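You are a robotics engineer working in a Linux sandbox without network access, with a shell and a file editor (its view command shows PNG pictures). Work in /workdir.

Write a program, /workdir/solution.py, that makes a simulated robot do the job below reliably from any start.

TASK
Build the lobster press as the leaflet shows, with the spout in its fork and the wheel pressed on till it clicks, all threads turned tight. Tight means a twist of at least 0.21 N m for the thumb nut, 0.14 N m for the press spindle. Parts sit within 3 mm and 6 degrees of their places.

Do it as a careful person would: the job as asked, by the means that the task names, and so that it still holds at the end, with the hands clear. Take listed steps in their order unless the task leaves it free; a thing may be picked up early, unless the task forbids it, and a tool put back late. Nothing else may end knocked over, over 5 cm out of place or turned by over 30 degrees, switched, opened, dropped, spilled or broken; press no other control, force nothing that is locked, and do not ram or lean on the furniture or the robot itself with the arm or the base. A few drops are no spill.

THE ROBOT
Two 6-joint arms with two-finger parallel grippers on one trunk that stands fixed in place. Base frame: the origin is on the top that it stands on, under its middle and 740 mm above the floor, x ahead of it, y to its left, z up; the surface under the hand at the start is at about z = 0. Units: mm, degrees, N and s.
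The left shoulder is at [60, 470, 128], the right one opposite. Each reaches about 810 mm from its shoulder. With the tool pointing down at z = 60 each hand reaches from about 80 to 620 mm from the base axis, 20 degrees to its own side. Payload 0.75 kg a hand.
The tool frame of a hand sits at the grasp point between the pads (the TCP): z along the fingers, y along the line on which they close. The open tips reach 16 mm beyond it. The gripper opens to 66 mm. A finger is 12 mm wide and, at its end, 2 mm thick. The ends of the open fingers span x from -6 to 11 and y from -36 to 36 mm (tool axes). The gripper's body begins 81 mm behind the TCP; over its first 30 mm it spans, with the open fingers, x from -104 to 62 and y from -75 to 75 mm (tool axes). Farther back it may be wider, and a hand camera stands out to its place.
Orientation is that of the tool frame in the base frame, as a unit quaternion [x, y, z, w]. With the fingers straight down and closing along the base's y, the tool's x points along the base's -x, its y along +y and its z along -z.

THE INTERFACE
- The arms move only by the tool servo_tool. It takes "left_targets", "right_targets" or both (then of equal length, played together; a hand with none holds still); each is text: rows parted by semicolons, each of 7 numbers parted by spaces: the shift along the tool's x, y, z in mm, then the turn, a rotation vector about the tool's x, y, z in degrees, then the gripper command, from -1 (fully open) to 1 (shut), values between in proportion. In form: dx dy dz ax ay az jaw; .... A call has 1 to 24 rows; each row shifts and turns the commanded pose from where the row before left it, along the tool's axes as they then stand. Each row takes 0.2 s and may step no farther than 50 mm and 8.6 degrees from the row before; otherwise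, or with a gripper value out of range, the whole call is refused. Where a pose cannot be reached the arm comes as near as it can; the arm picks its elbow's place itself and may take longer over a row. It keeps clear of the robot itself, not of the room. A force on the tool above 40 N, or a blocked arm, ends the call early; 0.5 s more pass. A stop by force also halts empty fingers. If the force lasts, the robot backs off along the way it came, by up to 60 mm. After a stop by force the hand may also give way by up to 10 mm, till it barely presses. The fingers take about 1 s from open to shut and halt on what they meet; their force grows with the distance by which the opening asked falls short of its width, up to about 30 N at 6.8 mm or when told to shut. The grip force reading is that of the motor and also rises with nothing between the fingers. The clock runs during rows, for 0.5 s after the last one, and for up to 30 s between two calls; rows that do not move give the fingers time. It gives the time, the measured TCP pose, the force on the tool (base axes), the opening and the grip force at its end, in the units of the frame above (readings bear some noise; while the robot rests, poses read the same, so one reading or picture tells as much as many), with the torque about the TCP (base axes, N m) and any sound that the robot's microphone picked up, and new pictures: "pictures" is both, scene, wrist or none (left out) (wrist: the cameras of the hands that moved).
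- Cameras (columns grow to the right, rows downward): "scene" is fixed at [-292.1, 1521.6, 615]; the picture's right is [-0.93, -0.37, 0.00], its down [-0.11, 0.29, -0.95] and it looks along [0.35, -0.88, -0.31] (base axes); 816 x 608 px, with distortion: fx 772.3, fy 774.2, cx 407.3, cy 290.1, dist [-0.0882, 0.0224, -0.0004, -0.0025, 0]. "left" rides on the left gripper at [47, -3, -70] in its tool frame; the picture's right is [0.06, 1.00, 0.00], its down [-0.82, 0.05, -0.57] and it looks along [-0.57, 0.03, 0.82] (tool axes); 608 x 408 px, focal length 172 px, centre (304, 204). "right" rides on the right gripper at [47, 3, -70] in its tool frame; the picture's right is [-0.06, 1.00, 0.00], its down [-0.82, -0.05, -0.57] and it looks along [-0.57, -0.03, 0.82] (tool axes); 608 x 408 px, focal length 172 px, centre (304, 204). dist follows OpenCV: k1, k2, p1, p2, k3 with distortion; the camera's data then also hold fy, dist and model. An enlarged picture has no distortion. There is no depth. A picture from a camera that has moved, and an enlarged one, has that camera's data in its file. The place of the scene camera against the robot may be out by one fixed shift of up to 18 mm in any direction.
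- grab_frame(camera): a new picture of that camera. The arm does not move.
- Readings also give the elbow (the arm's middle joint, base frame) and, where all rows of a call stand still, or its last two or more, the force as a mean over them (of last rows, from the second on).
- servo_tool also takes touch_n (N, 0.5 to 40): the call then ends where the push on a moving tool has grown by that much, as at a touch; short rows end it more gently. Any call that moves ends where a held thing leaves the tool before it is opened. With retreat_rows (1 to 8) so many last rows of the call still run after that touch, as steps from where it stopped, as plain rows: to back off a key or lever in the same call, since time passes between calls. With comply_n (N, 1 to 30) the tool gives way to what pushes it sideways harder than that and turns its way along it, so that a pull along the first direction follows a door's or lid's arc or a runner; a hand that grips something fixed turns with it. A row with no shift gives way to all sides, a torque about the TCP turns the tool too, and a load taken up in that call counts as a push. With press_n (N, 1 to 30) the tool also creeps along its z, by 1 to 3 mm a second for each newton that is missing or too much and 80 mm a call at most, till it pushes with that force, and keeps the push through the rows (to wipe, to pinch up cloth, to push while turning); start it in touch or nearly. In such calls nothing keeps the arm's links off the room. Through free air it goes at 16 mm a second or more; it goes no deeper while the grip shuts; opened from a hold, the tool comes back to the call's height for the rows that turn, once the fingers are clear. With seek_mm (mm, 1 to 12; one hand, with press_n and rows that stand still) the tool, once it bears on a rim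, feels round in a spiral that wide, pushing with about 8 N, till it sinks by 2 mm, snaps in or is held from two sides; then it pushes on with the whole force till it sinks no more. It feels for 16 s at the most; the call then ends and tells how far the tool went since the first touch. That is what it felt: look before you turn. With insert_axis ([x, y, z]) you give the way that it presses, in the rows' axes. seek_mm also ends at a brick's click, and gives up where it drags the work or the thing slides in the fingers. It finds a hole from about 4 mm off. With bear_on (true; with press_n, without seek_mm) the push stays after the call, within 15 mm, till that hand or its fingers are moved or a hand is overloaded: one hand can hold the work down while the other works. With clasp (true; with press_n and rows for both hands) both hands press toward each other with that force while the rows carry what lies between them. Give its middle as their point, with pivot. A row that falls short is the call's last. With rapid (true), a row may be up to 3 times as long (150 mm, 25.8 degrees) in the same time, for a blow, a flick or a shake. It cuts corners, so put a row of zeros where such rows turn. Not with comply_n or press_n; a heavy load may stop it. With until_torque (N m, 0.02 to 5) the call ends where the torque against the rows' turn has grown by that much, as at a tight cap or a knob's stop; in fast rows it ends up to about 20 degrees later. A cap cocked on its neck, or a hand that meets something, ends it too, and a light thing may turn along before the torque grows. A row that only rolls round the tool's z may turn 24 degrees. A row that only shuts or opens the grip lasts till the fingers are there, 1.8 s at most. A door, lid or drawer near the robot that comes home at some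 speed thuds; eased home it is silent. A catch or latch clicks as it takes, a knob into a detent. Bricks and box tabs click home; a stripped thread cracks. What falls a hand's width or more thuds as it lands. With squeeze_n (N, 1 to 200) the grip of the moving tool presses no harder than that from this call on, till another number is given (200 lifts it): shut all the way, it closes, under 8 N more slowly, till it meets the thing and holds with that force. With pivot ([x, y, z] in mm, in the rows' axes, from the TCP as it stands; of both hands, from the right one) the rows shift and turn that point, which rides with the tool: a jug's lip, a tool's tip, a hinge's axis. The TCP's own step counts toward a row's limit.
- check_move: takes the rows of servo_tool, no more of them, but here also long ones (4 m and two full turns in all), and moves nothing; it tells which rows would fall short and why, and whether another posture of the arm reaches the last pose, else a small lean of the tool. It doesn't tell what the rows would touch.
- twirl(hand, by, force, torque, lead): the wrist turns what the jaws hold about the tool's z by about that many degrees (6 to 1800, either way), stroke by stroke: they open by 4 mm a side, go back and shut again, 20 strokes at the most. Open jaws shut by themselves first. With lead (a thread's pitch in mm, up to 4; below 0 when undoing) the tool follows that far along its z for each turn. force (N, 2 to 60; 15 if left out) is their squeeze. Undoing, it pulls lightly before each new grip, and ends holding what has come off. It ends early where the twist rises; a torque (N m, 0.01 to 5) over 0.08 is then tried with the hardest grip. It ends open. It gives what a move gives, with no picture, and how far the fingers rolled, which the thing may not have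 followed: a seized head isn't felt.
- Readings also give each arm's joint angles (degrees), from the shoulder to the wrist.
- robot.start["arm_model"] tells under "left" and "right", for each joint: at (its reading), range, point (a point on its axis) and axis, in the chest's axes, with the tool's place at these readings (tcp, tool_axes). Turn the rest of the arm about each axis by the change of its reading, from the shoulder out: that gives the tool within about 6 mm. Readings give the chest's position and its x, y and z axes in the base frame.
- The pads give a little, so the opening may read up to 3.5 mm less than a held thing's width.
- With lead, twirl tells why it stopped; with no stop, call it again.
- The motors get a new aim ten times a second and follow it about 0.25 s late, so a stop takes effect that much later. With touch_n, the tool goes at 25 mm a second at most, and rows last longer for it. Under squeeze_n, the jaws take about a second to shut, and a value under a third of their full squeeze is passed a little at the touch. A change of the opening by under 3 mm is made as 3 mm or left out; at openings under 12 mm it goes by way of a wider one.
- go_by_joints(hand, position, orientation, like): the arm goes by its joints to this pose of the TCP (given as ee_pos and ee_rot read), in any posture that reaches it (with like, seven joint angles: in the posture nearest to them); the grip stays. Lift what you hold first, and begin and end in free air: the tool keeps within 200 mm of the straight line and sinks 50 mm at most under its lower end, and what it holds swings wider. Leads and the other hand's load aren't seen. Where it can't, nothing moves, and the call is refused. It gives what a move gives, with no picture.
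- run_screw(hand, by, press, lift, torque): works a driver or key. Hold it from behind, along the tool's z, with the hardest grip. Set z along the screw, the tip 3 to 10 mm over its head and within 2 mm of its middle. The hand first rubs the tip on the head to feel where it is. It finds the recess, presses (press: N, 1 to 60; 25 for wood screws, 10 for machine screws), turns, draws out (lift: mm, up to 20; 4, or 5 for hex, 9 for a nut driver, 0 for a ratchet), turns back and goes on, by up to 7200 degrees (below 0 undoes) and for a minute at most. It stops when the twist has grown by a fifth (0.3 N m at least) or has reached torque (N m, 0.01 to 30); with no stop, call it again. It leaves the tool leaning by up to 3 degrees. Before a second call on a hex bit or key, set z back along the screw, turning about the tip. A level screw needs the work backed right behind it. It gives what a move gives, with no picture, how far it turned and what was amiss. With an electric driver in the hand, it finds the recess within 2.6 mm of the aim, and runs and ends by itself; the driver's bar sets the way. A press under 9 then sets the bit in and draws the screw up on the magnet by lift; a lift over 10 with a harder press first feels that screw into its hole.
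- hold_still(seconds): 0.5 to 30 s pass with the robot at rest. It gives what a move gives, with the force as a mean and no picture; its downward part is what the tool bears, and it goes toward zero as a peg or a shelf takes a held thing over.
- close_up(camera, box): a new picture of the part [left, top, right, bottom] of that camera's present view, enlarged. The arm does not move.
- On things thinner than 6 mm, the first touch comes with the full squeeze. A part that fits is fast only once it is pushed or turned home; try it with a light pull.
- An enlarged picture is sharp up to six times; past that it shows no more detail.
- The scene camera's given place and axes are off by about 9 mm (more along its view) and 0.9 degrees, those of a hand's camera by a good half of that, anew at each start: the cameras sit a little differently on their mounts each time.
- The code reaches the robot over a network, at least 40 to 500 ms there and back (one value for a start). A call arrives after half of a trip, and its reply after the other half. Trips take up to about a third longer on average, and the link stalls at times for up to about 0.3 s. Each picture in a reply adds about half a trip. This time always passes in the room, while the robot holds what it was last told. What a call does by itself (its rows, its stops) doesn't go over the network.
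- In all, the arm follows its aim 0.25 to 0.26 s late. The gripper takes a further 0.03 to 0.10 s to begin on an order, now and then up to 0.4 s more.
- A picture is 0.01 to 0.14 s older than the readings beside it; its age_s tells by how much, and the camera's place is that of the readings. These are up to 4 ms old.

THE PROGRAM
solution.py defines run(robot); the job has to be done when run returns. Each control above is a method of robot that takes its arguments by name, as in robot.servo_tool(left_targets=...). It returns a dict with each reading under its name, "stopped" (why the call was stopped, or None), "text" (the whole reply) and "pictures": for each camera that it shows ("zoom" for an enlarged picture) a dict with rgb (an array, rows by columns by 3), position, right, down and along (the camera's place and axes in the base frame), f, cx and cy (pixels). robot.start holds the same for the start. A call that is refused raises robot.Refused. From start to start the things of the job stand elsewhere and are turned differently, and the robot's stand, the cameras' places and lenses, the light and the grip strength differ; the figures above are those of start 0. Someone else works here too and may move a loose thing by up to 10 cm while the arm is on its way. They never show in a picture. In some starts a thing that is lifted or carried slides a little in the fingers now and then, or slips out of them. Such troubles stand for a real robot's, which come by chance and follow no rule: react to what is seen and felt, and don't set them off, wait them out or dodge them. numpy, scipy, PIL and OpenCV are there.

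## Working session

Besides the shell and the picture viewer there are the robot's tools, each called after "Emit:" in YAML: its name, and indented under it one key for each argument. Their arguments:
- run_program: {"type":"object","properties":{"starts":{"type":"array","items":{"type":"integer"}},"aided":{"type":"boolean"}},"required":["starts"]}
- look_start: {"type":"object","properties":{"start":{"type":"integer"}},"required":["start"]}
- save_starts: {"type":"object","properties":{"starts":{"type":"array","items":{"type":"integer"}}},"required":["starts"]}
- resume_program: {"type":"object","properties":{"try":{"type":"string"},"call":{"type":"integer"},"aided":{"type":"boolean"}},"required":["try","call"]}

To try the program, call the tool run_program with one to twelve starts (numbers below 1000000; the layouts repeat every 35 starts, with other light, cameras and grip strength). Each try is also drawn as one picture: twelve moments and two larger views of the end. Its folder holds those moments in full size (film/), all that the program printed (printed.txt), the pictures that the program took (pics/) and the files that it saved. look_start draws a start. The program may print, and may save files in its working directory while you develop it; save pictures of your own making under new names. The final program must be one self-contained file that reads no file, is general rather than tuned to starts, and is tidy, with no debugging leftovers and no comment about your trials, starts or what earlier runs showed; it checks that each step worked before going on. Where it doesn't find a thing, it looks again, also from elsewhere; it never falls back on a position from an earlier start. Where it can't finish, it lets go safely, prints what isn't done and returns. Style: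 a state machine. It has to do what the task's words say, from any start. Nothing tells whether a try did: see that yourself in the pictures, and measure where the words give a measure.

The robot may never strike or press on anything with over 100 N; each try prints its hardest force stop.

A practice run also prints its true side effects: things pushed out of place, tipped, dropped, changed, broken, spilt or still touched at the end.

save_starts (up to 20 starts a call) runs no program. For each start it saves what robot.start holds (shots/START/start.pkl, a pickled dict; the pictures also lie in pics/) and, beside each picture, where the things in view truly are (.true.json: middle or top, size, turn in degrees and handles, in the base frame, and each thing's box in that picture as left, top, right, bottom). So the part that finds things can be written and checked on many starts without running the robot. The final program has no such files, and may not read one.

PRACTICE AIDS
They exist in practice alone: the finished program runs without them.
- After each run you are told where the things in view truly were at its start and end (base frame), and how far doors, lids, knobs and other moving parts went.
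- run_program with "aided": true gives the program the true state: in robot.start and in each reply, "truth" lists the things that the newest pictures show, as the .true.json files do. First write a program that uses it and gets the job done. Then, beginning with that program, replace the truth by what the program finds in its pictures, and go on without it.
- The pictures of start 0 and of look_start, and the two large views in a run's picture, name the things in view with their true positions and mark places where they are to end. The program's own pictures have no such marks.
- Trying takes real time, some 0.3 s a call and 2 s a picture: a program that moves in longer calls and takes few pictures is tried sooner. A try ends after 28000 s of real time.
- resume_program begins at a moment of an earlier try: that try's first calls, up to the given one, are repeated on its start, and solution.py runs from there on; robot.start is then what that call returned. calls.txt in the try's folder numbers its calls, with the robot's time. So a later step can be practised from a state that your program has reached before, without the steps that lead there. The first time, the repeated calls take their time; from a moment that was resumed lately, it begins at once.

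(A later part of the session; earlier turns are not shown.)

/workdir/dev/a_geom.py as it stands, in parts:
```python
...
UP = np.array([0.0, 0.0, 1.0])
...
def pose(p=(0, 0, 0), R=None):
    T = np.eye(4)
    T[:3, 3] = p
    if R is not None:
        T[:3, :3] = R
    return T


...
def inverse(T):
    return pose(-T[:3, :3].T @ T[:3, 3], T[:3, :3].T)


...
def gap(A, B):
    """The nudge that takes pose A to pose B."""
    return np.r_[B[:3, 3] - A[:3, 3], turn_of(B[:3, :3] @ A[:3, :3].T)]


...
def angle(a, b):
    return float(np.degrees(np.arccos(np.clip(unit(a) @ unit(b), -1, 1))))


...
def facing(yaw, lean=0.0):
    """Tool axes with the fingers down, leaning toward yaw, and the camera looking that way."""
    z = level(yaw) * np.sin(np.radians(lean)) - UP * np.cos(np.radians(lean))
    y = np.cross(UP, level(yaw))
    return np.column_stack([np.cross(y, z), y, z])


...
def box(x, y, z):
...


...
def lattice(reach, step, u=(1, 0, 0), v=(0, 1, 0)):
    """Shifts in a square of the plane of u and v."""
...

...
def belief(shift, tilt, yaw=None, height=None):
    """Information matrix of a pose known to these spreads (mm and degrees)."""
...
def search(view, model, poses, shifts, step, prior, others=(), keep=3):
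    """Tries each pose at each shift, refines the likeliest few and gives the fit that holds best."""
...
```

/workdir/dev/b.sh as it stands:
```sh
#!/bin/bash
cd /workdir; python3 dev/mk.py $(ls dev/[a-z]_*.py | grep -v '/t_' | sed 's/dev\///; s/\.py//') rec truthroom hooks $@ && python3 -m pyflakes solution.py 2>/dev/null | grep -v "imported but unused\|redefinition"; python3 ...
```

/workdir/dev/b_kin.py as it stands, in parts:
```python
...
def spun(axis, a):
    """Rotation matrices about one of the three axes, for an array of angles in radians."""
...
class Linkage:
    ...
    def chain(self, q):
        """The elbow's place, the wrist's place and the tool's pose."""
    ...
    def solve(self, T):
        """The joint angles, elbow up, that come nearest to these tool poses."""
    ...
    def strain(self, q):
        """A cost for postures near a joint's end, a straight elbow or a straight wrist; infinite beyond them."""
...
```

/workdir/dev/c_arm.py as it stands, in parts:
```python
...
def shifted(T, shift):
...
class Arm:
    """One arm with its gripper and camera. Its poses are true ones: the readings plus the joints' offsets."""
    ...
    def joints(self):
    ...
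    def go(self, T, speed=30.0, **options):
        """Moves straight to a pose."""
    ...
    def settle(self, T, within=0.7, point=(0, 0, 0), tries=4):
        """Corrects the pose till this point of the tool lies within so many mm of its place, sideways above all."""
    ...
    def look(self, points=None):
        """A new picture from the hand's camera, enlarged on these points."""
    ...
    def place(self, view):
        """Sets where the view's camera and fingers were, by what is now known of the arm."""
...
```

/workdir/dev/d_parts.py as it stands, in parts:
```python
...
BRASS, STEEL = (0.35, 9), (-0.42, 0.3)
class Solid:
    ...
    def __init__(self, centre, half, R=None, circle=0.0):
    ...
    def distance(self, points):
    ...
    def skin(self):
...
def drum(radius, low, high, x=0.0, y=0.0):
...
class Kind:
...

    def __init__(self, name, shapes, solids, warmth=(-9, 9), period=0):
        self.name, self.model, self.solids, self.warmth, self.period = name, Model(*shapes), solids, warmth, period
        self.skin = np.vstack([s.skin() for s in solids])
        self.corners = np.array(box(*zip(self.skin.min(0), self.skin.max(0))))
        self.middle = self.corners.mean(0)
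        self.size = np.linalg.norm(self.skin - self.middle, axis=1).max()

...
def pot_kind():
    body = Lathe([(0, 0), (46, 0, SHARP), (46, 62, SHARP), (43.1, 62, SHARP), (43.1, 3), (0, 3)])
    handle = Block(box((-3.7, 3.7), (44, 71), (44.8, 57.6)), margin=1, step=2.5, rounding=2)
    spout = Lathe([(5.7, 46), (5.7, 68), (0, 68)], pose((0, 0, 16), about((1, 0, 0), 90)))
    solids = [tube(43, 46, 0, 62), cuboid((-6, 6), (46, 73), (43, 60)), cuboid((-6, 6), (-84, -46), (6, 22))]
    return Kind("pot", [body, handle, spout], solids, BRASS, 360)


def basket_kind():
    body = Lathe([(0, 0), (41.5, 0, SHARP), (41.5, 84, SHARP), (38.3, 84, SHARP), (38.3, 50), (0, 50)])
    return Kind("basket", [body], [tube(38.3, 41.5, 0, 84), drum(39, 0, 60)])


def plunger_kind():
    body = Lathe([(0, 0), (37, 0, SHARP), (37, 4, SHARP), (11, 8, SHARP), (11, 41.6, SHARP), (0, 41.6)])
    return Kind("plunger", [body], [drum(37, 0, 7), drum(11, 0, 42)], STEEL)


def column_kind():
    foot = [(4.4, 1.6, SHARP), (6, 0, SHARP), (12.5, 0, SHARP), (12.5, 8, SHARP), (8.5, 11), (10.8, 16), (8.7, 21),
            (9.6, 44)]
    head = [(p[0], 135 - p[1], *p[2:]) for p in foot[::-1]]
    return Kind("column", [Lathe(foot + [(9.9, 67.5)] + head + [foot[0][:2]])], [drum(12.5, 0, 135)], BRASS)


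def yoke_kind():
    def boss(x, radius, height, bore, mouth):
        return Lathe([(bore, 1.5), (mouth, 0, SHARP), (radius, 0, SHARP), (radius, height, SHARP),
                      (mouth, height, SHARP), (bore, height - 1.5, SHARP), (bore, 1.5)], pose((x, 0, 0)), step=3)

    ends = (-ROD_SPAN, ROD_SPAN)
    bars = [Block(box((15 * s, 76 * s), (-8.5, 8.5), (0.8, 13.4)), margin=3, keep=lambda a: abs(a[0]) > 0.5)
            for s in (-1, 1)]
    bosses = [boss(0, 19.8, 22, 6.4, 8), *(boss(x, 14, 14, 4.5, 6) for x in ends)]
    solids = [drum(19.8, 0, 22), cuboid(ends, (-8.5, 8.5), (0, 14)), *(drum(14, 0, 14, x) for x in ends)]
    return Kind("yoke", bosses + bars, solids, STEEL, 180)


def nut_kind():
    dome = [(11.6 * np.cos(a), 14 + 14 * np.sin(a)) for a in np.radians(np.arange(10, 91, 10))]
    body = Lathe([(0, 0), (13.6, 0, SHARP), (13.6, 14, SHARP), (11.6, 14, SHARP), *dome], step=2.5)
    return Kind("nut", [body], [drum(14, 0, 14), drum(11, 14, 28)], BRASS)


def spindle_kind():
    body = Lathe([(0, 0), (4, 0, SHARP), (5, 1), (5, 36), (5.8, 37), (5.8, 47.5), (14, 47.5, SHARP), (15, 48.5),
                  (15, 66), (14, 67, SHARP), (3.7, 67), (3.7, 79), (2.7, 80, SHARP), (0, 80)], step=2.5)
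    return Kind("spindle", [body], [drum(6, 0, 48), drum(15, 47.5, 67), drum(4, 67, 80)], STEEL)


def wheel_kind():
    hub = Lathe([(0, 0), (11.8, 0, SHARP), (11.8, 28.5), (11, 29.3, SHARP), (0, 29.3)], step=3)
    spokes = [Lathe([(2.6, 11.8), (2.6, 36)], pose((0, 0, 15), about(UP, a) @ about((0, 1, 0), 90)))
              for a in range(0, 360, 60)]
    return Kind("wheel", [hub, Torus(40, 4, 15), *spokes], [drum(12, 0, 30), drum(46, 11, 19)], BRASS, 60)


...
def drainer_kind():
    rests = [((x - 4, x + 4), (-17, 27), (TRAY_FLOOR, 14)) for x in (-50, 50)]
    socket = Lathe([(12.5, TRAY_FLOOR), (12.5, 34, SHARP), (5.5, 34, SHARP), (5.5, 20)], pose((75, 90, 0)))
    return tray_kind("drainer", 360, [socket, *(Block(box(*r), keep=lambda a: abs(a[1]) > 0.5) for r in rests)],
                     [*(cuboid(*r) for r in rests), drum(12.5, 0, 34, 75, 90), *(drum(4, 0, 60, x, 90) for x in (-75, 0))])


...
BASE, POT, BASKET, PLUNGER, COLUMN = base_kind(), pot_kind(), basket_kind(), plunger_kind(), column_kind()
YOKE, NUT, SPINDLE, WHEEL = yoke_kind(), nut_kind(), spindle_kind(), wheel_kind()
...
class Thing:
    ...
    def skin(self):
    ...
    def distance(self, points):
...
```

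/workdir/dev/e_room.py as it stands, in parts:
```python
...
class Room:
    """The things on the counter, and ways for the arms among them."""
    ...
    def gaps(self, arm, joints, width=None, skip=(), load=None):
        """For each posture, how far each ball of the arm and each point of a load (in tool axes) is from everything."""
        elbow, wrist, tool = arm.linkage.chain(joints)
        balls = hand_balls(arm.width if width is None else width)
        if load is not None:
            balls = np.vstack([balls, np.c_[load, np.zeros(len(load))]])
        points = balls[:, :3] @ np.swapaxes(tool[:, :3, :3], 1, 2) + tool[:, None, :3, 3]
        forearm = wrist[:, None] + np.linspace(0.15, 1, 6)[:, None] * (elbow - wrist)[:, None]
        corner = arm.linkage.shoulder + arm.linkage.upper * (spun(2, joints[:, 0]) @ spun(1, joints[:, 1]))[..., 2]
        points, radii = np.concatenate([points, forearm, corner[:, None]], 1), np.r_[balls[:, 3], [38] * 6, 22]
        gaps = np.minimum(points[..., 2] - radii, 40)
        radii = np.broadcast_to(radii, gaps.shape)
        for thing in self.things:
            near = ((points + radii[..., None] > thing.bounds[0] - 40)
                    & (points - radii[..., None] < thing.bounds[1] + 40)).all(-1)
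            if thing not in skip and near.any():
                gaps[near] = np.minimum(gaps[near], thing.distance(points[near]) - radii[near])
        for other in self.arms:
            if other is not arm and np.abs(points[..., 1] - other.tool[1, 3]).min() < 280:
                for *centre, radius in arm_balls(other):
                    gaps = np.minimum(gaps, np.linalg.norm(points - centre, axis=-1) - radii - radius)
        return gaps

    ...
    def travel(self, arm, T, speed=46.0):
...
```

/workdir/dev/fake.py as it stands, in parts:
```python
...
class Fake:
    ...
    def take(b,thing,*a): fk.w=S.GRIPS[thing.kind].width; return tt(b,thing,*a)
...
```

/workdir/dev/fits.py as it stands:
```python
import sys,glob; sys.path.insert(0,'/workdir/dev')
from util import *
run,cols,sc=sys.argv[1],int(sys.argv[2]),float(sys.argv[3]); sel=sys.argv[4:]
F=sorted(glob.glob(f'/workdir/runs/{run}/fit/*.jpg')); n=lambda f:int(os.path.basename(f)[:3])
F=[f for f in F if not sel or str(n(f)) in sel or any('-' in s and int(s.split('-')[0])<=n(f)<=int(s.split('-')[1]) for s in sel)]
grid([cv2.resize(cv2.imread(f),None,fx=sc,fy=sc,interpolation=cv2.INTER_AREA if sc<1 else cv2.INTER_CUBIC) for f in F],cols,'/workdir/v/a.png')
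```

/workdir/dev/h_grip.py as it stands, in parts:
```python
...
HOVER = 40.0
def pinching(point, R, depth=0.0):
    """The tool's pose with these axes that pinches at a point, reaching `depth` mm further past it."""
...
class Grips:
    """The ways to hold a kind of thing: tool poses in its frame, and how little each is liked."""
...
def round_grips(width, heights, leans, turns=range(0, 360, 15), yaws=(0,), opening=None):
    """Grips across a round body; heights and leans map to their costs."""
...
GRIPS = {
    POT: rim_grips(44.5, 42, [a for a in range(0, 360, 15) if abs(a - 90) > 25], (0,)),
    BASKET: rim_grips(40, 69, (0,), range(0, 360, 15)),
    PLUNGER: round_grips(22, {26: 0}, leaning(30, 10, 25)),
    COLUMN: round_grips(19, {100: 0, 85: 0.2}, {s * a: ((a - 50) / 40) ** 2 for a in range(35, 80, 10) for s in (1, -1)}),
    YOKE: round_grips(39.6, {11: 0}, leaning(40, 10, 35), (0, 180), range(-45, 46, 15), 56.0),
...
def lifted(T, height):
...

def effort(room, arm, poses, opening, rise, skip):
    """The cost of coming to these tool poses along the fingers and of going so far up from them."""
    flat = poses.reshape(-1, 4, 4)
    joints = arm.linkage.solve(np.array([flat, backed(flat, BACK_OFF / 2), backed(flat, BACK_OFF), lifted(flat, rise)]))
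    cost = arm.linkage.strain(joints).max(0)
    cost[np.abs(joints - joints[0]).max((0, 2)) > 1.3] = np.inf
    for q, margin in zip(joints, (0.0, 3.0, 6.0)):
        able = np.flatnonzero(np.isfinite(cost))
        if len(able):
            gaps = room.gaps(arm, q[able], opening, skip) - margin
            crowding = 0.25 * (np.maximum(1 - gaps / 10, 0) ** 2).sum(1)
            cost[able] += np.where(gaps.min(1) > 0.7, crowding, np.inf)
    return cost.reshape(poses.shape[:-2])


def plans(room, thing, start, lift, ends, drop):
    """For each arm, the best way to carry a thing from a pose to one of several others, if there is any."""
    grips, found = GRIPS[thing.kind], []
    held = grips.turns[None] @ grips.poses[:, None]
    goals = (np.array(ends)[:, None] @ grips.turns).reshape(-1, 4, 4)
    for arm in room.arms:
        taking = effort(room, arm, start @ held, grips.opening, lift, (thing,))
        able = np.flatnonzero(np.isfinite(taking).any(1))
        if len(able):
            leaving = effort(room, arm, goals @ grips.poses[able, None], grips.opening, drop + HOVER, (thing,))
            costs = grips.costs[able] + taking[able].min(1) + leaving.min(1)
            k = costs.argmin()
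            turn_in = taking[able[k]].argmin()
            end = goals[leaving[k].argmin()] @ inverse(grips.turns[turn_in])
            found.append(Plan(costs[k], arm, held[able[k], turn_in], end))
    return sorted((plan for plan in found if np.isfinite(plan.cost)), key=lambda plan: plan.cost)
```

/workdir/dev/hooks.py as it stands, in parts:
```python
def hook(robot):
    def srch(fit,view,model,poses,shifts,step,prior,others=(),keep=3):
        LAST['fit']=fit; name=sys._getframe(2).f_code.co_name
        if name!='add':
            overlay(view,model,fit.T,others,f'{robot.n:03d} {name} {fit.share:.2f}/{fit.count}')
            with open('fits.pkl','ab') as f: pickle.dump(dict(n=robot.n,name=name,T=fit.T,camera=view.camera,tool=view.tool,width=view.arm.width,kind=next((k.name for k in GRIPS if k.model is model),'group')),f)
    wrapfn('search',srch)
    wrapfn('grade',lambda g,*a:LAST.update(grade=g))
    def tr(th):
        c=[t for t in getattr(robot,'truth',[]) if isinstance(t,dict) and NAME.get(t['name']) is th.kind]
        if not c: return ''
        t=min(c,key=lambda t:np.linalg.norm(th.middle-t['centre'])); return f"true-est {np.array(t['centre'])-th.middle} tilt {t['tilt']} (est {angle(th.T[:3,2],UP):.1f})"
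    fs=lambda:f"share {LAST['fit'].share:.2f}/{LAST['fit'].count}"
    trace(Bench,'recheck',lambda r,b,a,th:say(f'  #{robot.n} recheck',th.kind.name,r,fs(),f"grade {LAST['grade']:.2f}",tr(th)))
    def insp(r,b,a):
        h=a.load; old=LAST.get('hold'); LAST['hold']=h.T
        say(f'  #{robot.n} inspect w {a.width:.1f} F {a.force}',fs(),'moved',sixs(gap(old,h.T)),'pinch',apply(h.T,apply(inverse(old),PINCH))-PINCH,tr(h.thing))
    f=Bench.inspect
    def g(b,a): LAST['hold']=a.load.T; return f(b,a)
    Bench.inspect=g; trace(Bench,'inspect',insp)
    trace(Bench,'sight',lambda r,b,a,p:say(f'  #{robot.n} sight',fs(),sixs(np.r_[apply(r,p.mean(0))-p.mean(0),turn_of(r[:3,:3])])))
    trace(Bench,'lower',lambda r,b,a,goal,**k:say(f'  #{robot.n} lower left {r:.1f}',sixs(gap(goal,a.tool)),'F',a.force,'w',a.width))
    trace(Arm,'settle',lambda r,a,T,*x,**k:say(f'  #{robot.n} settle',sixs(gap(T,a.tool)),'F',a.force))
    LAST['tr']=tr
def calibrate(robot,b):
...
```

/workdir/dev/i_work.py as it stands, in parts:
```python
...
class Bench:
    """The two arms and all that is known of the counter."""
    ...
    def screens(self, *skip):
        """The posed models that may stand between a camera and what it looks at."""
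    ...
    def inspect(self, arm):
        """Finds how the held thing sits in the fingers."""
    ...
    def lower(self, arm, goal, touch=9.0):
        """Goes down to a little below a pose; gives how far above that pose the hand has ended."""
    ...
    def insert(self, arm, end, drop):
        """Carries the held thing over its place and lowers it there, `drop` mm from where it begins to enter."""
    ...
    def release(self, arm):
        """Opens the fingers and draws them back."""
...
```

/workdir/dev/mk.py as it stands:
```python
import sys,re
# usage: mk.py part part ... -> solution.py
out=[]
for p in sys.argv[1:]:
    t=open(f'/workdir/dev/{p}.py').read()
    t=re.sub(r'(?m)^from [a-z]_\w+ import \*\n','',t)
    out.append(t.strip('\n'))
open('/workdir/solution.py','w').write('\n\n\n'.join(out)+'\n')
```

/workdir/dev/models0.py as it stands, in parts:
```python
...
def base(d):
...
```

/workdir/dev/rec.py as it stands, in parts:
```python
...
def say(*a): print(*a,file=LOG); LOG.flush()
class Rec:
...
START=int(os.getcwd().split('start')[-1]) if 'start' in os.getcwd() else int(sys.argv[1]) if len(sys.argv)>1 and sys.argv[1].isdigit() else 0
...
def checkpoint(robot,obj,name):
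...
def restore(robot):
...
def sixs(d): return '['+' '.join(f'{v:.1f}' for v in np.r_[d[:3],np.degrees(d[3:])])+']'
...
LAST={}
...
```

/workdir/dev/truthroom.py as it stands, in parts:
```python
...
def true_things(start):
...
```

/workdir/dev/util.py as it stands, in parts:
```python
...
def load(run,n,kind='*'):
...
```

```bash
cd /workdir && python3 - <<'E'
import re
def sub(f,a,b,n=1):
    t=open(f).read(); assert a in t,(f,a); open(f,'w').write(t.replace(a,b,n))
t=open('dev/b_kin.py').read()
t+='''
    def burden(self, q, weight):
        """A cost for postures from which the shoulder can barely raise the arm and a load (N); infinite beyond."""
        elbow, wrist, tool = self.chain(q)
        out = spun(2, q[..., 0])[..., 0] / 1000
        levers = [((p - self.shoulder) * out).sum(-1) for p in (elbow, wrist, tool[..., :3, 3])]
        torque = 9.6 * levers[0] + 8.25 * levers[1] + (3.8 + weight) * levers[2]
        return np.where(torque > 11.4, np.inf, np.maximum((torque - 10.5) / 0.5, 0) ** 2)
'''
open('dev/b_kin.py','w').write(t)
sub('dev/d_parts.py','def __init__(self, name, shapes, solids, warmth=(-9, 9), period=0):','def __init__(self, name, shapes, solids, warmth=(-9, 9), period=0, weight=0.0):')
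sub('dev/d_parts.py','        self.skin = np.vstack([s.skin() for s in solids])','        self.weight, self.skin = weight, np.vstack([s.skin() for s in solids])')
sub('dev/d_parts.py','solids, BRASS, 360)','solids, BRASS, 360, 3.4)')
sub('dev/d_parts.py','drum(39, 0, 60)])','drum(39, 0, 60)], weight=3.3)')
sub('dev/d_parts.py','drum(11, 0, 42)], STEEL)','drum(11, 0, 42)], STEEL, weight=2.0)')
sub('dev/d_parts.py','[drum(12.5, 0, 135)], BRASS)','[drum(12.5, 0, 135)], BRASS,\n                weight=3.6)')
sub('dev/d_parts.py','solids, STEEL, 180)','solids, STEEL, 180, 4.5)')
sub('dev/d_parts.py','drum(11, 14, 28)], BRASS)','drum(11, 14, 28)], BRASS, weight=1.0)')
sub('dev/d_parts.py','drum(4, 67, 80)], STEEL)','drum(4, 67, 80)], STEEL, weight=1.5)')
sub('dev/d_parts.py','BRASS, 60)','BRASS, 60, 2.5)')
sub('dev/d_parts.py','drum(4, 0, 60, x, 90)','drum(4, 0, 34, x, 90)')
sub('dev/h_grip.py','def effort(room, arm, poses, opening, rise, skip):\n    """The cost of coming to these tool poses along the fingers and of going so far up from them."""',
 'def effort(room, arm, poses, thing, rise):\n    """The cost of coming to these tool poses along the fingers and of going so far up from them with the thing."""')
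sub('dev/h_grip.py','    cost = arm.linkage.strain(joints).max(0)\n','    cost = arm.linkage.strain(joints).max(0) + arm.linkage.burden(joints[[0, 3]], thing.kind.weight).max(0)\n')
sub('dev/h_grip.py','room.gaps(arm, q[able], opening, skip)','room.gaps(arm, q[able], GRIPS[thing.kind].opening, (thing,))')
sub('dev/h_grip.py','start @ held, grips.opening, lift, (thing,))','start @ held, thing, lift)')
sub('dev/h_grip.py','grips.poses[able, None], grips.opening, drop + HOVER, (thing,))','grips.poses[able, None], thing, drop + HOVER)')
t=open('dev/h_grip.py').read()
t+='''

def resting_places(room, thing):
    """Poses on the bare counter between the arms in which the thing may be put down: one list for each place."""
    tilt = angle(thing.T[:3, 2], UP) if thing.kind is SPINDLE else 0.0
    rests = thing.kind.rests([tilt if tilt > 45 else 101.0] if thing.kind is SPINDLE else [0])
    rests, places = rests[::max(len(rests) // 8, 1)], []
    for spot in box(range(170, 460, 20), range(-60, 160, 20), (0,)):
        poses = np.array([shifted(T, spot) for T in rests])
        skins = thing.kind.skin @ np.swapaxes(poses[:, :3, :3], 1, 2) + poses[:, None, :3, 3]
        free = np.min([other.distance(skins).min(1) for other in room.things if other is not thing], axis=0)
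        if free.max() > 18:
            reach = max(np.linalg.norm(spot - arm.linkage.shoulder * [1, 1, 0]) for arm in room.arms)
            places.append((reach - 2.5 * min(free.max(), 60) - 0.8 * min(spot[0], 230), spot, poses[free > 18]))
    chosen = []
    for _, spot, poses in sorted(places, key=lambda place: place[0]):
        if all(np.linalg.norm(np.subtract(spot, other)) > 35 for other, _ in chosen):
            chosen.append((spot, poses))
    return [poses for _, poses in chosen[:6]]


def route(room, thing, lift, seats, drop):
    """The plan for a thing's next leg, and whether that ends at a seat and not at a place on the counter."""
    options = [(plan.cost, plan, True) for plan in plans(room, thing, thing.T, lift, seats, drop)]
    for poses in resting_places(room, thing) if not options or options[0][0] > 4 else ():
        for first in plans(room, thing, thing.T, lift, poses, 0)[:1]:
            for second in plans(room, thing, first.end, 25, seats, drop)[:1]:
                options.append((max(first.cost, second.cost) + 2.5, first, False))
    return min(options, key=lambda option: option[0], default=(np.inf, None, False))
'''
open('dev/h_grip.py','w').write(t)
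E
cat > dev/t_plan.py <<'E'
import sys,time; sys.path.insert(0,'/workdir/dev')
from util import *
from h_grip import *
exec(open('/workdir/dev/truthroom.py').read())
class Rb: pass
STEPS=[(POT,(0,0,20),12,25),(BASKET,(0,0,23),59,25),(PLUNGER,(0,0,86),21,25),(COLUMN,(85,0,20),164,45),(COLUMN,(-85,0,20),164,45),(YOKE,(0,0,155),29,25),(NUT,(85,0,178),6,25),(NUT,(-85,0,178),6,25),(SPINDLE,(0,0,141),36,40),(WHEEL,(0,0,197),13,25)]
for s in map(int,sys.argv[1:]):
    rb=Rb(); rb.start=pickle.load(open(f'/workdir/shots/{s}/start.pkl','rb')); arms=[Arm(rb,n) for n in('left','right')]; room=Room(arms)
    for a,g in zip(arms,(1,-1)): a.read=a.linkage.solve(pose((330,g*450,280),facing(0)))
    th=true_things(s); room.things+=th; B=[t for t in th if t.kind is BASE][0]; done=[]; out=[]; t0=time.time()
    for k,p,drop,lift in STEPS:
        seat=B.T@pose(p); txt=''
        for leg in range(2):
            c,pl,home,t=min([(*route(room,t,lift,[seat],drop),t) for t in th if t.kind is k and t not in done],key=lambda o:o[0])
            if pl is None: txt+=' NONE'; break
            z=(pl.end@pl.grip)[:3,:3]; txt+=f" {pl.arm.name[0]}{pl.cost:.1f}"+('' if home else f'@{pl.end[0,3]:.0f},{pl.end[1,3]:.0f}'); t.T=pl.end
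            if home: break
        out.append(k.name[:3]+txt); t.T=seat; done.append(t)
    print(s,f'{time.time()-t0:.0f}s',' |'.join(out),flush=True)
E
(python3 dev/t_plan.py $(seq 0 17) > /tmp/a.txt &  python3 dev/t_plan.py $(seq 18 34) > /tmp/b.txt; wait; cat /tmp/a.txt /tmp/b.txt)
```

```text
0 1s pot l0.1 |bas l0.0 |plu l0.0 |col r0.0 |col r0.0 |yok r1.8 |nut r1.6 |nut r1.3 |spi r0.6 |whe l0.4
1 2s pot l0.1 |bas l0.0 |plu l0.0 |col r0.0 |col r0.1 |yok r2.3 |nut l1.0 |nut r2.0 |spi r0.9 |whe l0.2
2 5s pot l0.0 |bas l0.0 |plu l0.0 |col r0.0 |col r0.0@170,-40 l0.0 |yok r0.7@170,0 l0.9 |nut r1.4 |nut r1.9@230,0 l1.4 |spi r0.3 |whe l0.4
3 8s pot l0.0 |bas l0.0 |plu l0.0 |col r0.0 |col r0.0@190,0 l0.0 |yok r2.2 |nut r1.0 |nut r1.7@230,0 l0.9 |spi r1.7@130,-40 r1.0 |whe l0.5
4 1s pot l0.1 |bas l0.0 |plu l0.0 |col r0.0 |col r1.2 |yok r0.8 |nut r0.8 |nut r2.7 |spi r0.9 |whe l0.2
5 6s pot l0.0 |bas l0.0 |plu l0.0 |col r2.1 |col r0.0 |yok r0.5@250,0 l0.4 |nut r1.5@310,-20 l0.8 |nut r2.3 |spi r1.0 |whe l0.1
6 1s pot l0.0 |bas l0.0 |plu l0.0 |col r0.0 |col r3.0 |yok r1.2 |nut r0.8 |nut r3.5 |spi r1.2 |whe l0.3
7 1s pot l0.0 |bas l0.0 |plu l0.0 |col r0.0 |col r0.0 |yok r1.2 |nut r1.2 |nut r1.7 |spi r0.3 |whe l0.4
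8 1s pot l0.1 |bas l0.0 |plu l0.0 |col r0.0 |col r1.8 |yok r0.8 |nut r0.8 |nut l1.2 |spi r0.8 |whe l0.3
9 2s pot l0.1 |bas l0.0 |plu l0.0 |col r0.0 |col r0.1 |yok r2.1 |nut r1.2 |nut r2.4 |spi NONE |whe l0.8
10 2s pot l0.0 |bas l0.0 |plu l0.0 |col r0.0 |col r0.0 |yok r0.7@190,0 l0.9 |nut l1.3 |nut r2.0 |spi r2.7 |whe l0.1
11 4s pot l0.0 |bas l0.0 |plu l0.0 |col r0.0 |col r0.0@170,20 l0.0 |yok r1.4 |nut r0.9 |nut r1.6@450,0 l1.0 |spi r0.4 |whe l0.5
12 1s pot l0.1 |bas l0.0 |plu l0.0 |col r0.0 |col r0.5 |yok r2.2 |nut l1.0 |nut r2.7 |spi r2.2 |whe l0.2
13 4s pot l0.0 |bas l0.0 |plu l0.0 |col r0.0 |col r0.0 |yok r0.5@210,0 l0.6 |nut r1.7 |nut r1.7@270,-20 l0.8 |spi r1.7 |whe l0.8
14 2s pot l0.0 |bas l0.0 |plu l0.0 |col r0.0 |col r3.1 |yok r1.8 |nut r0.8 |nut l1.6 |spi r1.8@430,60 r0.2 |whe l0.3
15 1s pot l0.0 |bas l0.0 |plu l0.0 |col r1.3 |col r0.0 |yok r2.0 |nut l1.3 |nut r1.2 |spi r0.8 |whe l0.3
16 1s pot l0.0 |bas l0.0 |plu l0.0 |col r0.0 |col r2.3 |yok r1.7 |nut r1.1 |nut r3.4 |spi r0.3 |whe l1.0
17 2s pot l0.0 |bas l0.0 |plu l0.0 |col r0.0 |col r3.3 |yok r1.9 |nut r1.1 |nut r1.6@230,-20 l1.3 |spi r0.3 |whe l0.6
18 4s pot l0.1 |bas l0.0 |plu l0.0 |col r0.1 |col r0.0 |yok r0.4@210,0 l0.5 |nut l1.5 |nut r1.7 |spi r1.3 |whe l0.4
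19 4s pot l0.1 |bas l0.0 |plu l0.0 |col r0.0 |col r1.4 |yok r0.4@210,0 l0.5 |nut r1.7 |nut r3.0 |spi r1.2 |whe l0.5
20 5s pot l0.1 |bas l0.0 |plu l0.0 |col r2.5 |col r0.0 |yok r1.6 |nut r1.6@430,-20 l1.1 |nut r1.2 |spi r1.9 |whe l0.5
21 1s pot l0.0 |bas l0.0 |plu l0.1 |col r0.0 |col r0.5 |yok r1.5 |nut r1.1 |nut r2.5 |spi r1.5 |whe l1.8
22 2s pot l0.1 |bas l0.0 |plu l0.0 |col r2.2 |col r0.0 |yok r1.7 |nut l3.0 |nut r1.1 |spi NONE |whe l0.8
23 1s pot l0.1 |bas l0.0 |plu l0.0 |col r1.0 |col r0.0 |yok r1.9 |nut l1.8 |nut r1.1 |spi r0.5 |whe l0.3
24 1s pot l0.1 |bas l0.0 |plu l0.0 |col r0.0 |col r0.0 |yok r1.7 |nut r1.3 |nut r2.0 |spi r0.6 |whe l0.2
25 1s pot l0.1 |bas l0.0 |plu l0.0 |col r0.0 |col r0.5 |yok r2.1 |nut r1.3 |nut r2.4 |spi r1.0 |whe l0.5
26 2s pot l0.1 |bas l0.0 |plu l0.0 |col r0.0 |col r0.0 |yok r2.7 |nut r1.5 |nut NONE |spi r2.4 |whe l0.5
27 1s pot l0.1 |bas l0.0 |plu l0.0 |col r0.0 |col r1.3 |yok r0.7 |nut r0.8 |nut r2.9 |spi r0.2 |whe l0.4
28 1s pot l0.1 |bas l0.0 |plu l0.0 |col r0.0 |col r0.0 |yok r2.3 |nut r2.4 |nut r1.3 |spi r0.7 |whe l0.5
29 3s pot l0.1 |bas l0.0 |plu l0.0 |col r0.0 |col r0.3 |yok r1.2 |nut r1.1 |nut r2.3@390,0 l0.8 |spi r1.0 |whe l0.2
30 3s pot l0.0 |bas l0.0 |plu l0.0 |col r0.0 |col r0.0 |yok r1.3 |nut r1.1 |nut r1.8 |spi NONE |whe l0.4
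31 1s pot l0.1 |bas l0.0 |plu l0.0 |col r0.0 |col r0.0 |yok r1.2 |nut r1.7 |nut r1.0 |spi r0.6 |whe l0.6
32 2s pot l0.0 |bas l0.0 |plu l0.0 |col r0.0 |col r0.0 |yok r3.8 |nut l1.3 |nut r1.6 |spi NONE |whe l0.4
33 1s pot l0.0 |bas l0.0 |plu l0.0 |col r0.0 |col r0.0 |yok r2.0 |nut l1.2 |nut r1.4 |spi r1.6 |whe l0.2
34 1s pot l0.0 |bas l0.0 |plu l0.0 |col r0.1 |col r0.0 |yok r1.3 |nut l1.6 |nut r1.3 |spi r1.9 |whe l0.2
```

```bash
cd /workdir && cat >> dev/i_work.py <<'E'

    def put_down(self, arm, end):
        """Sets the held thing on the counter."""
        self.room.travel(arm, lifted(end @ inverse(arm.load.T), HOVER), 36)
        self.inspect(arm)
        goal = end @ inverse(arm.load.T)
        arm.go(lifted(goal, 12))
        arm.settle(lifted(goal, 12), 3.0)
        self.lower(arm, lifted(goal, -4), 5.0)
E
cat > dev/e7.py <<'E'
STEPS=[(POT,(0,0,20),12,25),(BASKET,(0,0,23),59,25),(PLUNGER,(0,0,86),21,25),(COLUMN,(85,0,20),164,50),(COLUMN,(-85,0,20),164,50),(YOKE,(0,0,155),29,30),(NUT,(85,0,169),15,25)]
def run(robot):
    robot=Rec(robot); hook(robot); st=restore(robot)
    if st is None:
        b=Bench(robot); calibrate(robot,b); first=0
        for t in true_things(START):
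            if t.kind is not BASE: b.room.things.append(t)
    else: b,first=st
    L,R=b.arms
    for i,(k,p,drop,lift) in list(enumerate(STEPS))[first:]:
      for leg in range(2):
        checkpoint(robot,(b,i),k.name); robot.tag=k.name
        seat=b.base.T@pose(p)
        c,pl,home,t=min([(*route(b.room,t,lift,[seat],drop),t) for t in b.room.things if t.kind is k and t not in b.built],key=lambda o:o[0])
        z=(pl.end@pl.grip)[:3,:3]; say(f"{k.name} {pl.arm.name} {c:.1f} lean {angle(z[:,2],-UP)*-np.sign(z[2,0]-1e-6):.0f}",home)
        a=pl.arm
        b.take(t,pl,lift)
        if home: b.insert(a,pl.end,drop)
        else: b.put_down(a,pl.end)
        a.look(t.skin+(pl.end-t.T)[:3,3]); b.release(a)
        v=a.look(t.skin); fit=search(v,k.model,[t.T],lattice(6,1.5),1.5,belief(4,2,4,3),b.screens(t)); t.T=fit.T
        say(f'  #{robot.n} placed {fit.share:.2f}',sixs(gap(pl.end,t.T)),LAST['tr'](t))
        if home: b.built.append(t); break
    checkpoint(robot,(b,len(STEPS)),'end')
E
dev/b.sh e7; python3 dev/fake.py 19 | grep -v "settle\|#" | head -30
```

```text
Traceback (most recent call last):
  File "/workdir/dev/fake.py", line 34, in <module>
    S.run(fk); print(open('dev.txt').read())
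    ~~~~~^^^^
  File "/workdir/solution.py", line 1610, in run
    z=(pl.end@pl.grip)[:3,:3]; say(f"{k.name} {pl.arm.name} {c:.1f} lean {angle(z[:,2],-UP)*-np.sign(z[2,0]-1e-6):.0f}",home)
       ^^^^^^
AttributeError: 'NoneType' object has no attribute 'end'
```

```bash
cd /workdir && cat /tmp/fake/dev.txt | grep -v "settle\|#" | tail
```

```text
pot left 0.1 lean 0 True
== CHECKPOINT basket call 49 t 86.7
basket left 0.0 lean 0 True
== CHECKPOINT plunger call 69 t 113.6
plunger left 0.0 lean 0 True
== CHECKPOINT column call 87 t 132.2
column right 0.3 lean -65 True
== CHECKPOINT column call 107 t 160.4
column right 1.3 lean -65 True
== CHECKPOINT yoke call 126 t 188.2
```

```bash
cd /workdir && python3 - <<'E'
def sub(f,a,b,n=1):
    t=open(f).read(); assert a in t,(f,a); open(f,'w').write(t.replace(a,b,n))
sub('dev/e_room.py','''        for other in self.arms:
            if other is not arm and np.abs(points[..., 1]''','''        for other in self.arms:
            if other is not arm and other not in skip and np.abs(points[..., 1]''')
sub('dev/h_grip.py','GRIPS[thing.kind].opening, (thing,))','GRIPS[thing.kind].opening, (thing, *room.arms))')
E
cat > dev/sub.py <<'E'
def sub(f,a,b,n=1):
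    f='/workdir/dev/'+f+'.py'; t=open(f).read(); assert a in t,(f,a); open(f,'w').write(t.replace(a,b,n))
E
dev/b.sh e7; python3 dev/fake.py 19 | grep -v "settle\|#" | tail -8
```

```text
Traceback (most recent call last):
  File "/workdir/dev/fake.py", line 34, in <module>
    S.run(fk); print(open('dev.txt').read())
    ~~~~~^^^^
  File "/workdir/solution.py", line 1614, in run
    else: b.put_down(a,pl.end)
          ~~~~~~~~~~^^^^^^^^^^
  File "/workdir/solution.py", line 1468, in put_down
    self.lower(arm, lifted(goal, -4), 5.0)
    ~~~~~~~~~~^^^^^^^^^^^^^^^^^^^^^^^^^^^^
  File "/workdir/solution.py", line 1523, in g
    if after: after(r,*a,**k)
              ~~~~~^^^^^^^^^^
TypeError: hook.<locals>.<lambda>() takes 4 positional arguments but 5 were given
```

Emit:
resume_program:
  try: "013_start19"
  call: 107

```text
start 19: the program crashed; ended at 187 s after 15 calls; force stops 0; side effects: lp column0 is still touched; picture: runs/018_start19/film.png
truly, at the start (base frame, mm): press base middle [370.0, 83.0, 92.0], turned 169.0 degrees; juice pot middle [295.0, 391.0, 35.0], turned -90.0 degrees; shell basket middle [263.0, 274.0, 46.0], turned -90.0 degrees; plunger middle [421.0, 396.0, 25.0], turned -90.0 degrees; column middle [453.0, -125.0, 72.0], turned -90.0 degrees; column middle [453.0, -200.0, 72.0], turned -90.0 degrees; yoke middle [368.0, -200.0, 25.0], turned -90.0 degrees; thumb nut middle [282.0, -190.0, 18.0], turned 0.0 degrees; thumb nut middle [299.0, -339.0, 14.0], turned 74.0 degrees; press spindle middle [396.0, -65.0, 17.0], turned 74.0 degrees; hand wheel middle [401.0, 278.0, 19.0], turned -90.0 degrees; peg drainer middle [363.0, -200.0, 17.0], turned -90.0 degrees; pot tray middle [333.0, 336.0, 8.0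], turned -90.0 degrees; lobster press leaflet middle [621.0, 85.0, 133.0], turned -91.0 degrees
truly, at the end (base frame, mm): press base middle [370.0, 83.0, 92.0], turned 169.0 degrees; juice pot middle [371.0, 85.0, 53.0], turned 169.0 degrees; shell basket middle [371.0, 81.0, 68.0], turned -157.0 degrees; plunger middle [370.0, 81.0, 111.0], turned 169.0 degrees; column middle [285.0, 97.0, 289.0], turned 4.0 degrees; column middle [453.0, -200.0, 72.0], turned -90.0 degrees; yoke middle [368.0, -200.0, 25.0], turned -90.0 degrees; thumb nut middle [282.0, -190.0, 18.0], turned 0.0 degrees; thumb nut middle [299.0, -339.0, 14.0], turned 74.0 degrees; press spindle middle [396.0, -65.0, 17.0], turned 72.0 degrees; hand wheel middle [401.0, 278.0, 19.0], turned -90.0 degrees; pot tray middle [333.0, 336.0, 8.0], turned -90.0 degrees; napkin middle [310.0, 641.0, 16.0], its own corners [[349.0, 653.0, 1.0], [399.0, 598.0, 15.0], [298.0, 469.0, 1.0], [214.0, 746.0, 1.0]], 37% lying open; lobster press leaflet middle [621.0, 85.0, 133.0], turned -91.0 degrees; peg drainer middle [363.0, -200.0, 17.0], turned -90.0 degrees
Traceback (most recent call last):
  File "solution.py", line 1613, in run
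    if home: b.insert(a,pl.end,drop)
             ~~~~~~~~^^^^^^^^^^^^^^^
  File "solution.py", line 1448, in insert
    goal = self.sight(arm, mouth) @ end @ inverse(hold.T)
           ~~~~~~~~~~^^^^^^^^^^^^
  File "solution.py", line 1521, in g
    try: r=f(*a,**k)
           ~^^^^^^^^
  File "solution.py", line 1429, in sight
    raise Trouble("the press does not show where it stood")
<run_path>.Trouble: the press does not show where it stood
```

```bash
cd /workdir && sed -i 's/lambda r,b,a,goal,\*\*k/lambda r,b,a,goal,*x,**k/' dev/hooks.py; cat runs/018_start19/dev.txt; python3 dev/fits.py 018_start19 2 1
```

```text
restore /workdir/runs/014_start19/state_164.20.pkl 164.2
== CHECKPOINT column call 0 t 164.2
column right 0.0 lean 55 True
  #4 recheck column True share 0.87/173 grade 0.77 
  #6 recheck column True share 0.92/173 grade 0.76 
  #8 settle [-0.3 -0.6 -0.6 0.1 0.1 -0.1] F [-2.  -3.4 -0.5]
  #9 settle [0.1 -0.5 -0.2 0.2 0.1 -0.1] F [-1.6 -3.3 -0.2]
  #12 inspect w 20.1 F [ 0.6  0.3 -5.4] share 0.96/128 moved [-1.6 0.2 0.1 -0.2 -0.7 0.3] pinch [-0.98 -0.4  -0.87] 
  #14 inspect w 20.1 F [-3.5 -6.3 -6.4] share 0.96/127 moved [0.6 -0.1 -0.5 -0.0 0.3 0.0] pinch [ 0.32 -0.08 -0.11] 
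  ! sight the press does not show where it stood
```

View /workdir/v/a.png

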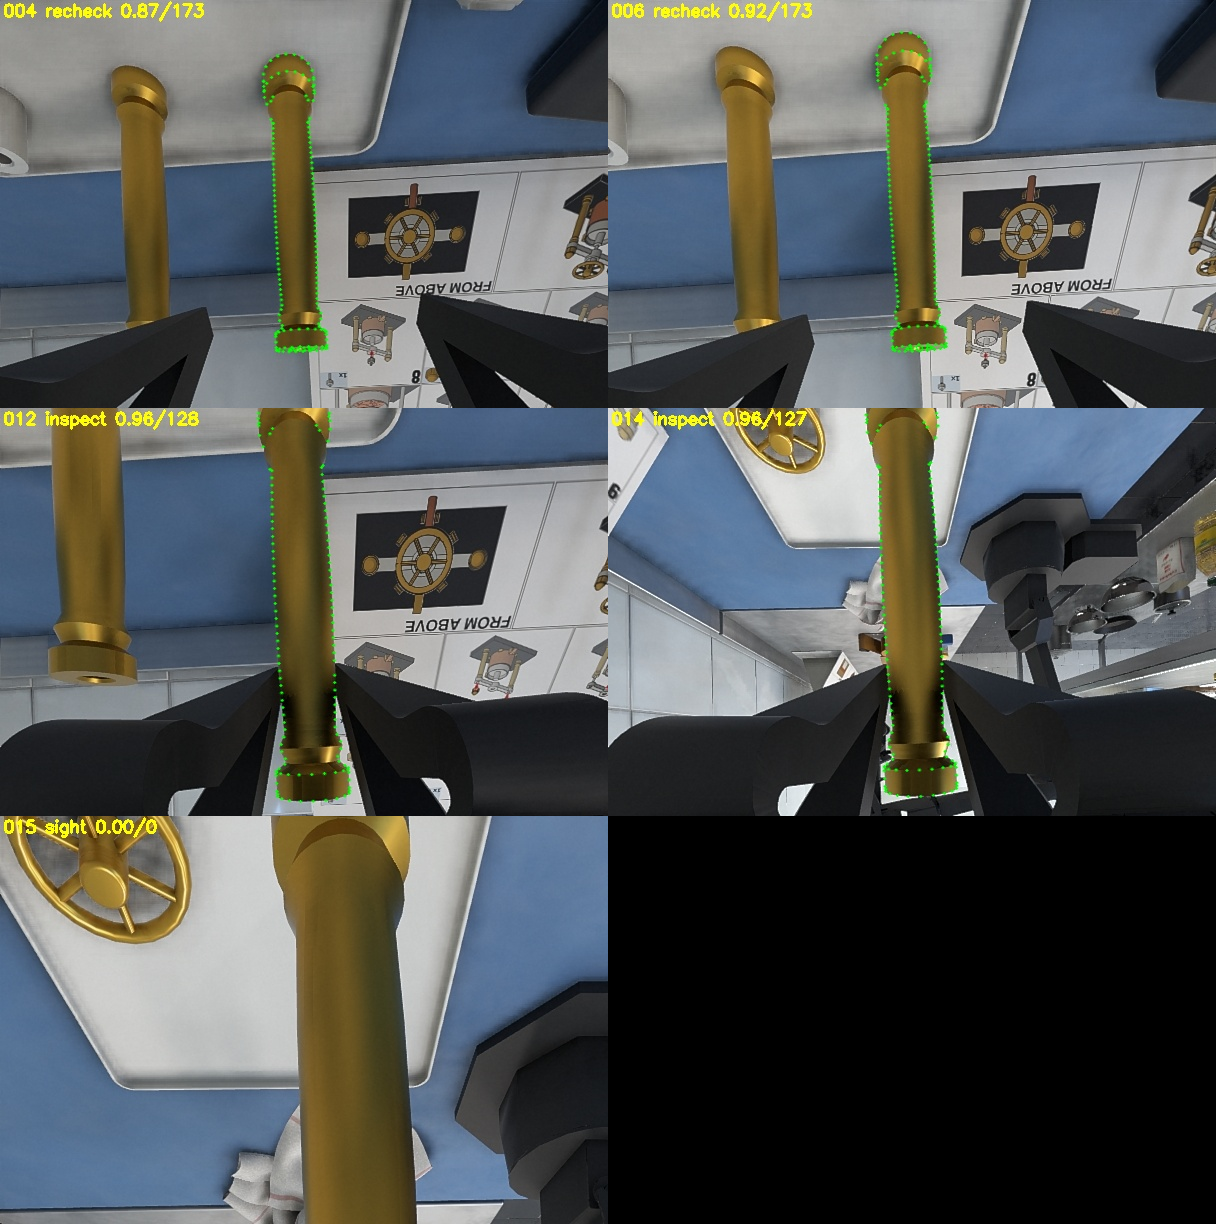

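```bash
cd /workdir && python3 - <<'E'
import sys; sys.path.insert(0,'dev')
from sub import sub
sub('h_grip','''    COLUMN: round_grips(19, {100: 0, 85: 0.2}, {s * a: ((a - 50) / 40) ** 2 for a in range(35, 80, 10) for s in (1, -1)}),
''','''    COLUMN: column_grips(),
''')
sub('h_grip','''def leaning(most''','''def column_grips():
    """Grips from which the camera sees the column's foot are liked best."""
    seeing = [(85, 35), (85, 45), (70, 40), (70, 50), (70, 58), (55, 65)]
    blind = [(100, lean) for lean in (55, 70, -55, -70)]
    options = [(pinching(h * UP, facing(0, lean)), 3.0 * ((h, lean) in blind)) for h, lean in seeing + blind]
    return Grips(options, 19.0, 37.0, range(0, 360, 15))


def leaning(most''')
sub('i_work','''    def insert(self, arm, end, drop):''','''    def insert(self, arm, end, drop, hover=HOVER):''')
sub('i_work','''        self.inspect(arm)
        mouth =''','''        self.inspect(arm)
        if hover < HOVER:
            arm.go(lifted(end @ inverse(hold.T), drop + hover))
        mouth =''')
sub('e7','b.insert(a,pl.end,drop)','b.insert(a,pl.end,drop,12 if k is COLUMN else 40)')
E
dev/b.sh e7; python3 dev/fake.py 19 | grep -v "settle\|#" | tail -12
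```

```text
Traceback (most recent call last):
  File "/workdir/dev/fake.py", line 34, in <module>
    S.run(fk); print(open('dev.txt').read())
    ~~~~~^^^^
  File "/workdir/solution.py", line 1620, in run
    z=(pl.end@pl.grip)[:3,:3]; say(f"{k.name} {pl.arm.name} {c:.1f} lean {angle(z[:,2],-UP)*-np.sign(z[2,0]-1e-6):.0f}",home)
       ^^^^^^
AttributeError: 'NoneType' object has no attribute 'end'
```

Emit:
resume_program:
  try: "013_start19"
  call: 107

```text
start 19: the program crashed; ended at 227 s after 43 calls; force stops 0; side effects: lp column1 is still touched; picture: runs/019_start19/film.png
truly, at the start (base frame, mm): press base middle [370.0, 83.0, 92.0], turned 169.0 degrees; juice pot middle [295.0, 391.0, 35.0], turned -90.0 degrees; shell basket middle [263.0, 274.0, 46.0], turned -90.0 degrees; plunger middle [421.0, 396.0, 25.0], turned -90.0 degrees; column middle [453.0, -125.0, 72.0], turned -90.0 degrees; column middle [453.0, -200.0, 72.0], turned -90.0 degrees; yoke middle [368.0, -200.0, 25.0], turned -90.0 degrees; thumb nut middle [282.0, -190.0, 18.0], turned 0.0 degrees; thumb nut middle [299.0, -339.0, 14.0], turned 74.0 degrees; press spindle middle [396.0, -65.0, 17.0], turned 74.0 degrees; hand wheel middle [401.0, 278.0, 19.0], turned -90.0 degrees; peg drainer middle [363.0, -200.0, 17.0], turned -90.0 degrees; pot tray middle [333.0, 336.0, 8.0], turned -90.0 degrees; lobster press leaflet middle [621.0, 85.0, 133.0], turned -91.0 degrees
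truly, at the end (base frame, mm): press base middle [370.0, 83.0, 92.0], turned 169.0 degrees; juice pot middle [371.0, 85.0, 53.0], turned 169.0 degrees; shell basket middle [371.0, 81.0, 68.0], turned -157.0 degrees; plunger middle [370.0, 81.0, 111.0], turned 169.0 degrees; column middle [287.0, 98.0, 90.0], turned 33.0 degrees; column middle [455.0, 67.0, 258.0], turned 19.0 degrees; yoke middle [368.0, -200.0, 25.0], turned -90.0 degrees; thumb nut middle [282.0, -190.0, 18.0], turned 0.0 degrees; thumb nut middle [299.0, -339.0, 14.0], turned 74.0 degrees; press spindle middle [396.0, -65.0, 17.0], turned 74.0 degrees; hand wheel middle [401.0, 278.0, 19.0], turned -90.0 degrees; lobster press leaflet middle [621.0, 85.0, 133.0], turned -91.0 degrees; pot tray middle [333.0, 336.0, 8.0], turned -90.0 degrees; napkin middle [310.0, 641.0, 16.0], its own corners [[349.0, 653.0, 1.0], [399.0, 598.0, 15.0], [298.0, 469.0, 1.0], [214.0, 746.0, 1.0]], 37% lying open; peg drainer middle [363.0, -200.0, 17.0], turned -90.0 degrees
Traceback (most recent call last):
  File "solution.py", line 1623, in run
    if home: b.insert(a,pl.end,drop,12 if k is COLUMN else 40)
             ~~~~~~~~^^^^^^^^^^^^^^^^^^^^^^^^^^^^^^^^^^^^^^^^^
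  File "solution.py", line 1458, in insert
    goal = self.sight(arm, mouth) @ end @ inverse(hold.T)
           ~~~~~~~~~~^^^^^^^^^^^^
  File "solution.py", line 1531, in g
    try: r=f(*a,**k)
           ~^^^^^^^^
  File "solution.py", line 1437, in sight
    raise Trouble("the press does not show where it stood")
<run_path>.Trouble: the press does not show where it stood
```

```bash
cd /workdir && cat runs/019_start19/dev.txt; grep -v "settle\|#" /tmp/fake/dev.txt | tail -4; python3 dev/calls.py 019_start19 14-30 | cut -c1-200; ls runs/019_start19/fit; python3 dev/fits.py 019_start19 2 1 14-30 43
```

```text
restore /workdir/runs/018_start19/state_164.20.pkl 164.2
== CHECKPOINT column call 0 t 164.2
column right 0.0 lean 40 True
  #4 recheck column True share 0.90/170 grade 0.74 
  #6 recheck column True share 0.93/173 grade 0.73 
  #9 settle [0.1 0.0 -0.0 -0.2 0.0 0.3] F [4.3 6.3 0.1]
  #13 settle [0.3 0.4 1.0 0.2 -0.2 0.1] F [-1.8 -3.8  0.4]
  #16 inspect w 20.1 F [ 0.6  1.  -5.2] share 0.95/141 moved [-0.6 1.0 -0.6 -0.3 -0.1 0.3] pinch [-0.54  0.55 -0.65] 
  #18 inspect w 20.1 F [ 1.7  4.6 -2.5] share 0.94/141 moved [0.1 0.2 0.2 -0.1 -0.5 0.1] pinch [ 0.57  0.05 -0.14] 
  #20 sight share 0.87/169 [0.5 -0.2 1.2 -0.2 -0.0 -0.2]
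  #22 settle [0.1 -0.0 -0.3 0.1 0.3 -0.0] F [ 2.5  6.2 -1.7]
  #23 lower left 3.3 [-0.2 0.3 3.3 0.6 -0.1 -0.3] F [ 0.5  1.5 -0.4] w 20.1
  #28 placed 0.93 [0.8 0.0 1.6 0.2 -0.1 -0.4] 
== CHECKPOINT column call 28 t 206.3
column right 2.4 lean 58 True
  #30 recheck column True share 0.95/150 grade 0.82 
  #32 recheck column True share 0.95/150 grade 0.82 
  #34 settle [0.4 -0.6 0.5 0.2 -0.2 -0.1] F [0.8 0.9 2. ]
  #36 settle [0.3 0.5 -0.5 0.0 -0.1 0.1] F [1.1 4.  0.4]
  #39 inspect w 20.1 F [-0.3 -0.2 -5.1] share 0.97/145 moved [-0.4 1.0 -0.8 -0.1 0.3 0.2] pinch [-0.61  0.67 -0.51] 
  #41 inspect w 20.1 F [-4.4 -5.4 -4.6] share 0.97/147 moved [0.3 -0.1 0.8 0.0 -0.7 -0.0] pinch [ 0.73 -0.07  0.11] 
  ! sight the press does not show where it stood
column right 2.2 lean 58 True
== CHECKPOINT yoke call 126 t 182.8
yoke right 3.0 lean -10 False
== CHECKPOINT yoke call 143 t 202.4
14 servo r 1  t184.0 [451.4, -120.4, 84.5] w 20.1 g 32.7 F [-2.1, -2.1, 2.5] M [0.1, 0.03, 0.05] 
15 servo r 5  t185.6 [450.3, -121.6, 125.8] w 20.1 g 33.4 F [0.6, 1.0, -5.2] M [0.04, -0.09, 0.04] 
16 close_up []
17 servo r 18  t190.3 [285.0, 95.3, 294.5] w 20.1 g 33.6 F [1.7, 4.6, -2.5] M [-0.1, 0.0, -0.03] 
18 close_up []
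19 servo r 1  t191.6 [283.4, 97.5, 269.7] w 20.1 g 33.3 F [3.3, 8.4, 0.2] M [-0.09, -0.02, 0.0] 
20 close_up []
21 servo r 1  t192.8 [286.4, 95.5, 267.1] w 20.1 g 33.1 F [2.9, 8.9, -0.7] M [-0.11, -0.01, 0.01] 
22 servo r 1  t193.6 [286.2, 94.6, 268.5] w 20.1 g 32.9 F [2.5, 6.2, -1.7] M [0.02, -0.04, 0.01] 
23 servo r 16 {'touch_n': 9.0} t201.7 [284.3, 95.2, 102.3] w 20.1 g 33.1 F [0.5, 1.5, -0.4] M [-0.1, -0.01, 0.04] 
24 close_up []
25 servo r 1  t203.1 [285.1, 94.6, 101.6] w 37.1 g 0.1 F [-0.3, -2.6, -0.6] M [0.04, -0.04, -0.01] 
26 servo r 5  t204.7 [277.4, 50.5, 162.8] w 37.1 g 0.0 F [2.9, 5.3, -0.2] M [0.1, 0.02, -0.05] 
27 servo r 1  t206.3 [276.9, 50.1, 163.8] w 66.0 g 0.0 F [-0.4, -2.1, -0.8] M [-0.01, -0.02, -0.02] 
28 close_up []
29 servo r 19  t211.2 [402.5, -146.4, 123.9] w 66.0 g 0.0 F [-2.7, -5.4, 0.2] M [0.1, 0.02, 0.03] 
30 close_up []
004.jpg
006.jpg
016.jpg
018.jpg
020.jpg
028.jpg
030.jpg
032.jpg
039.jpg
041.jpg
043.jpg
```

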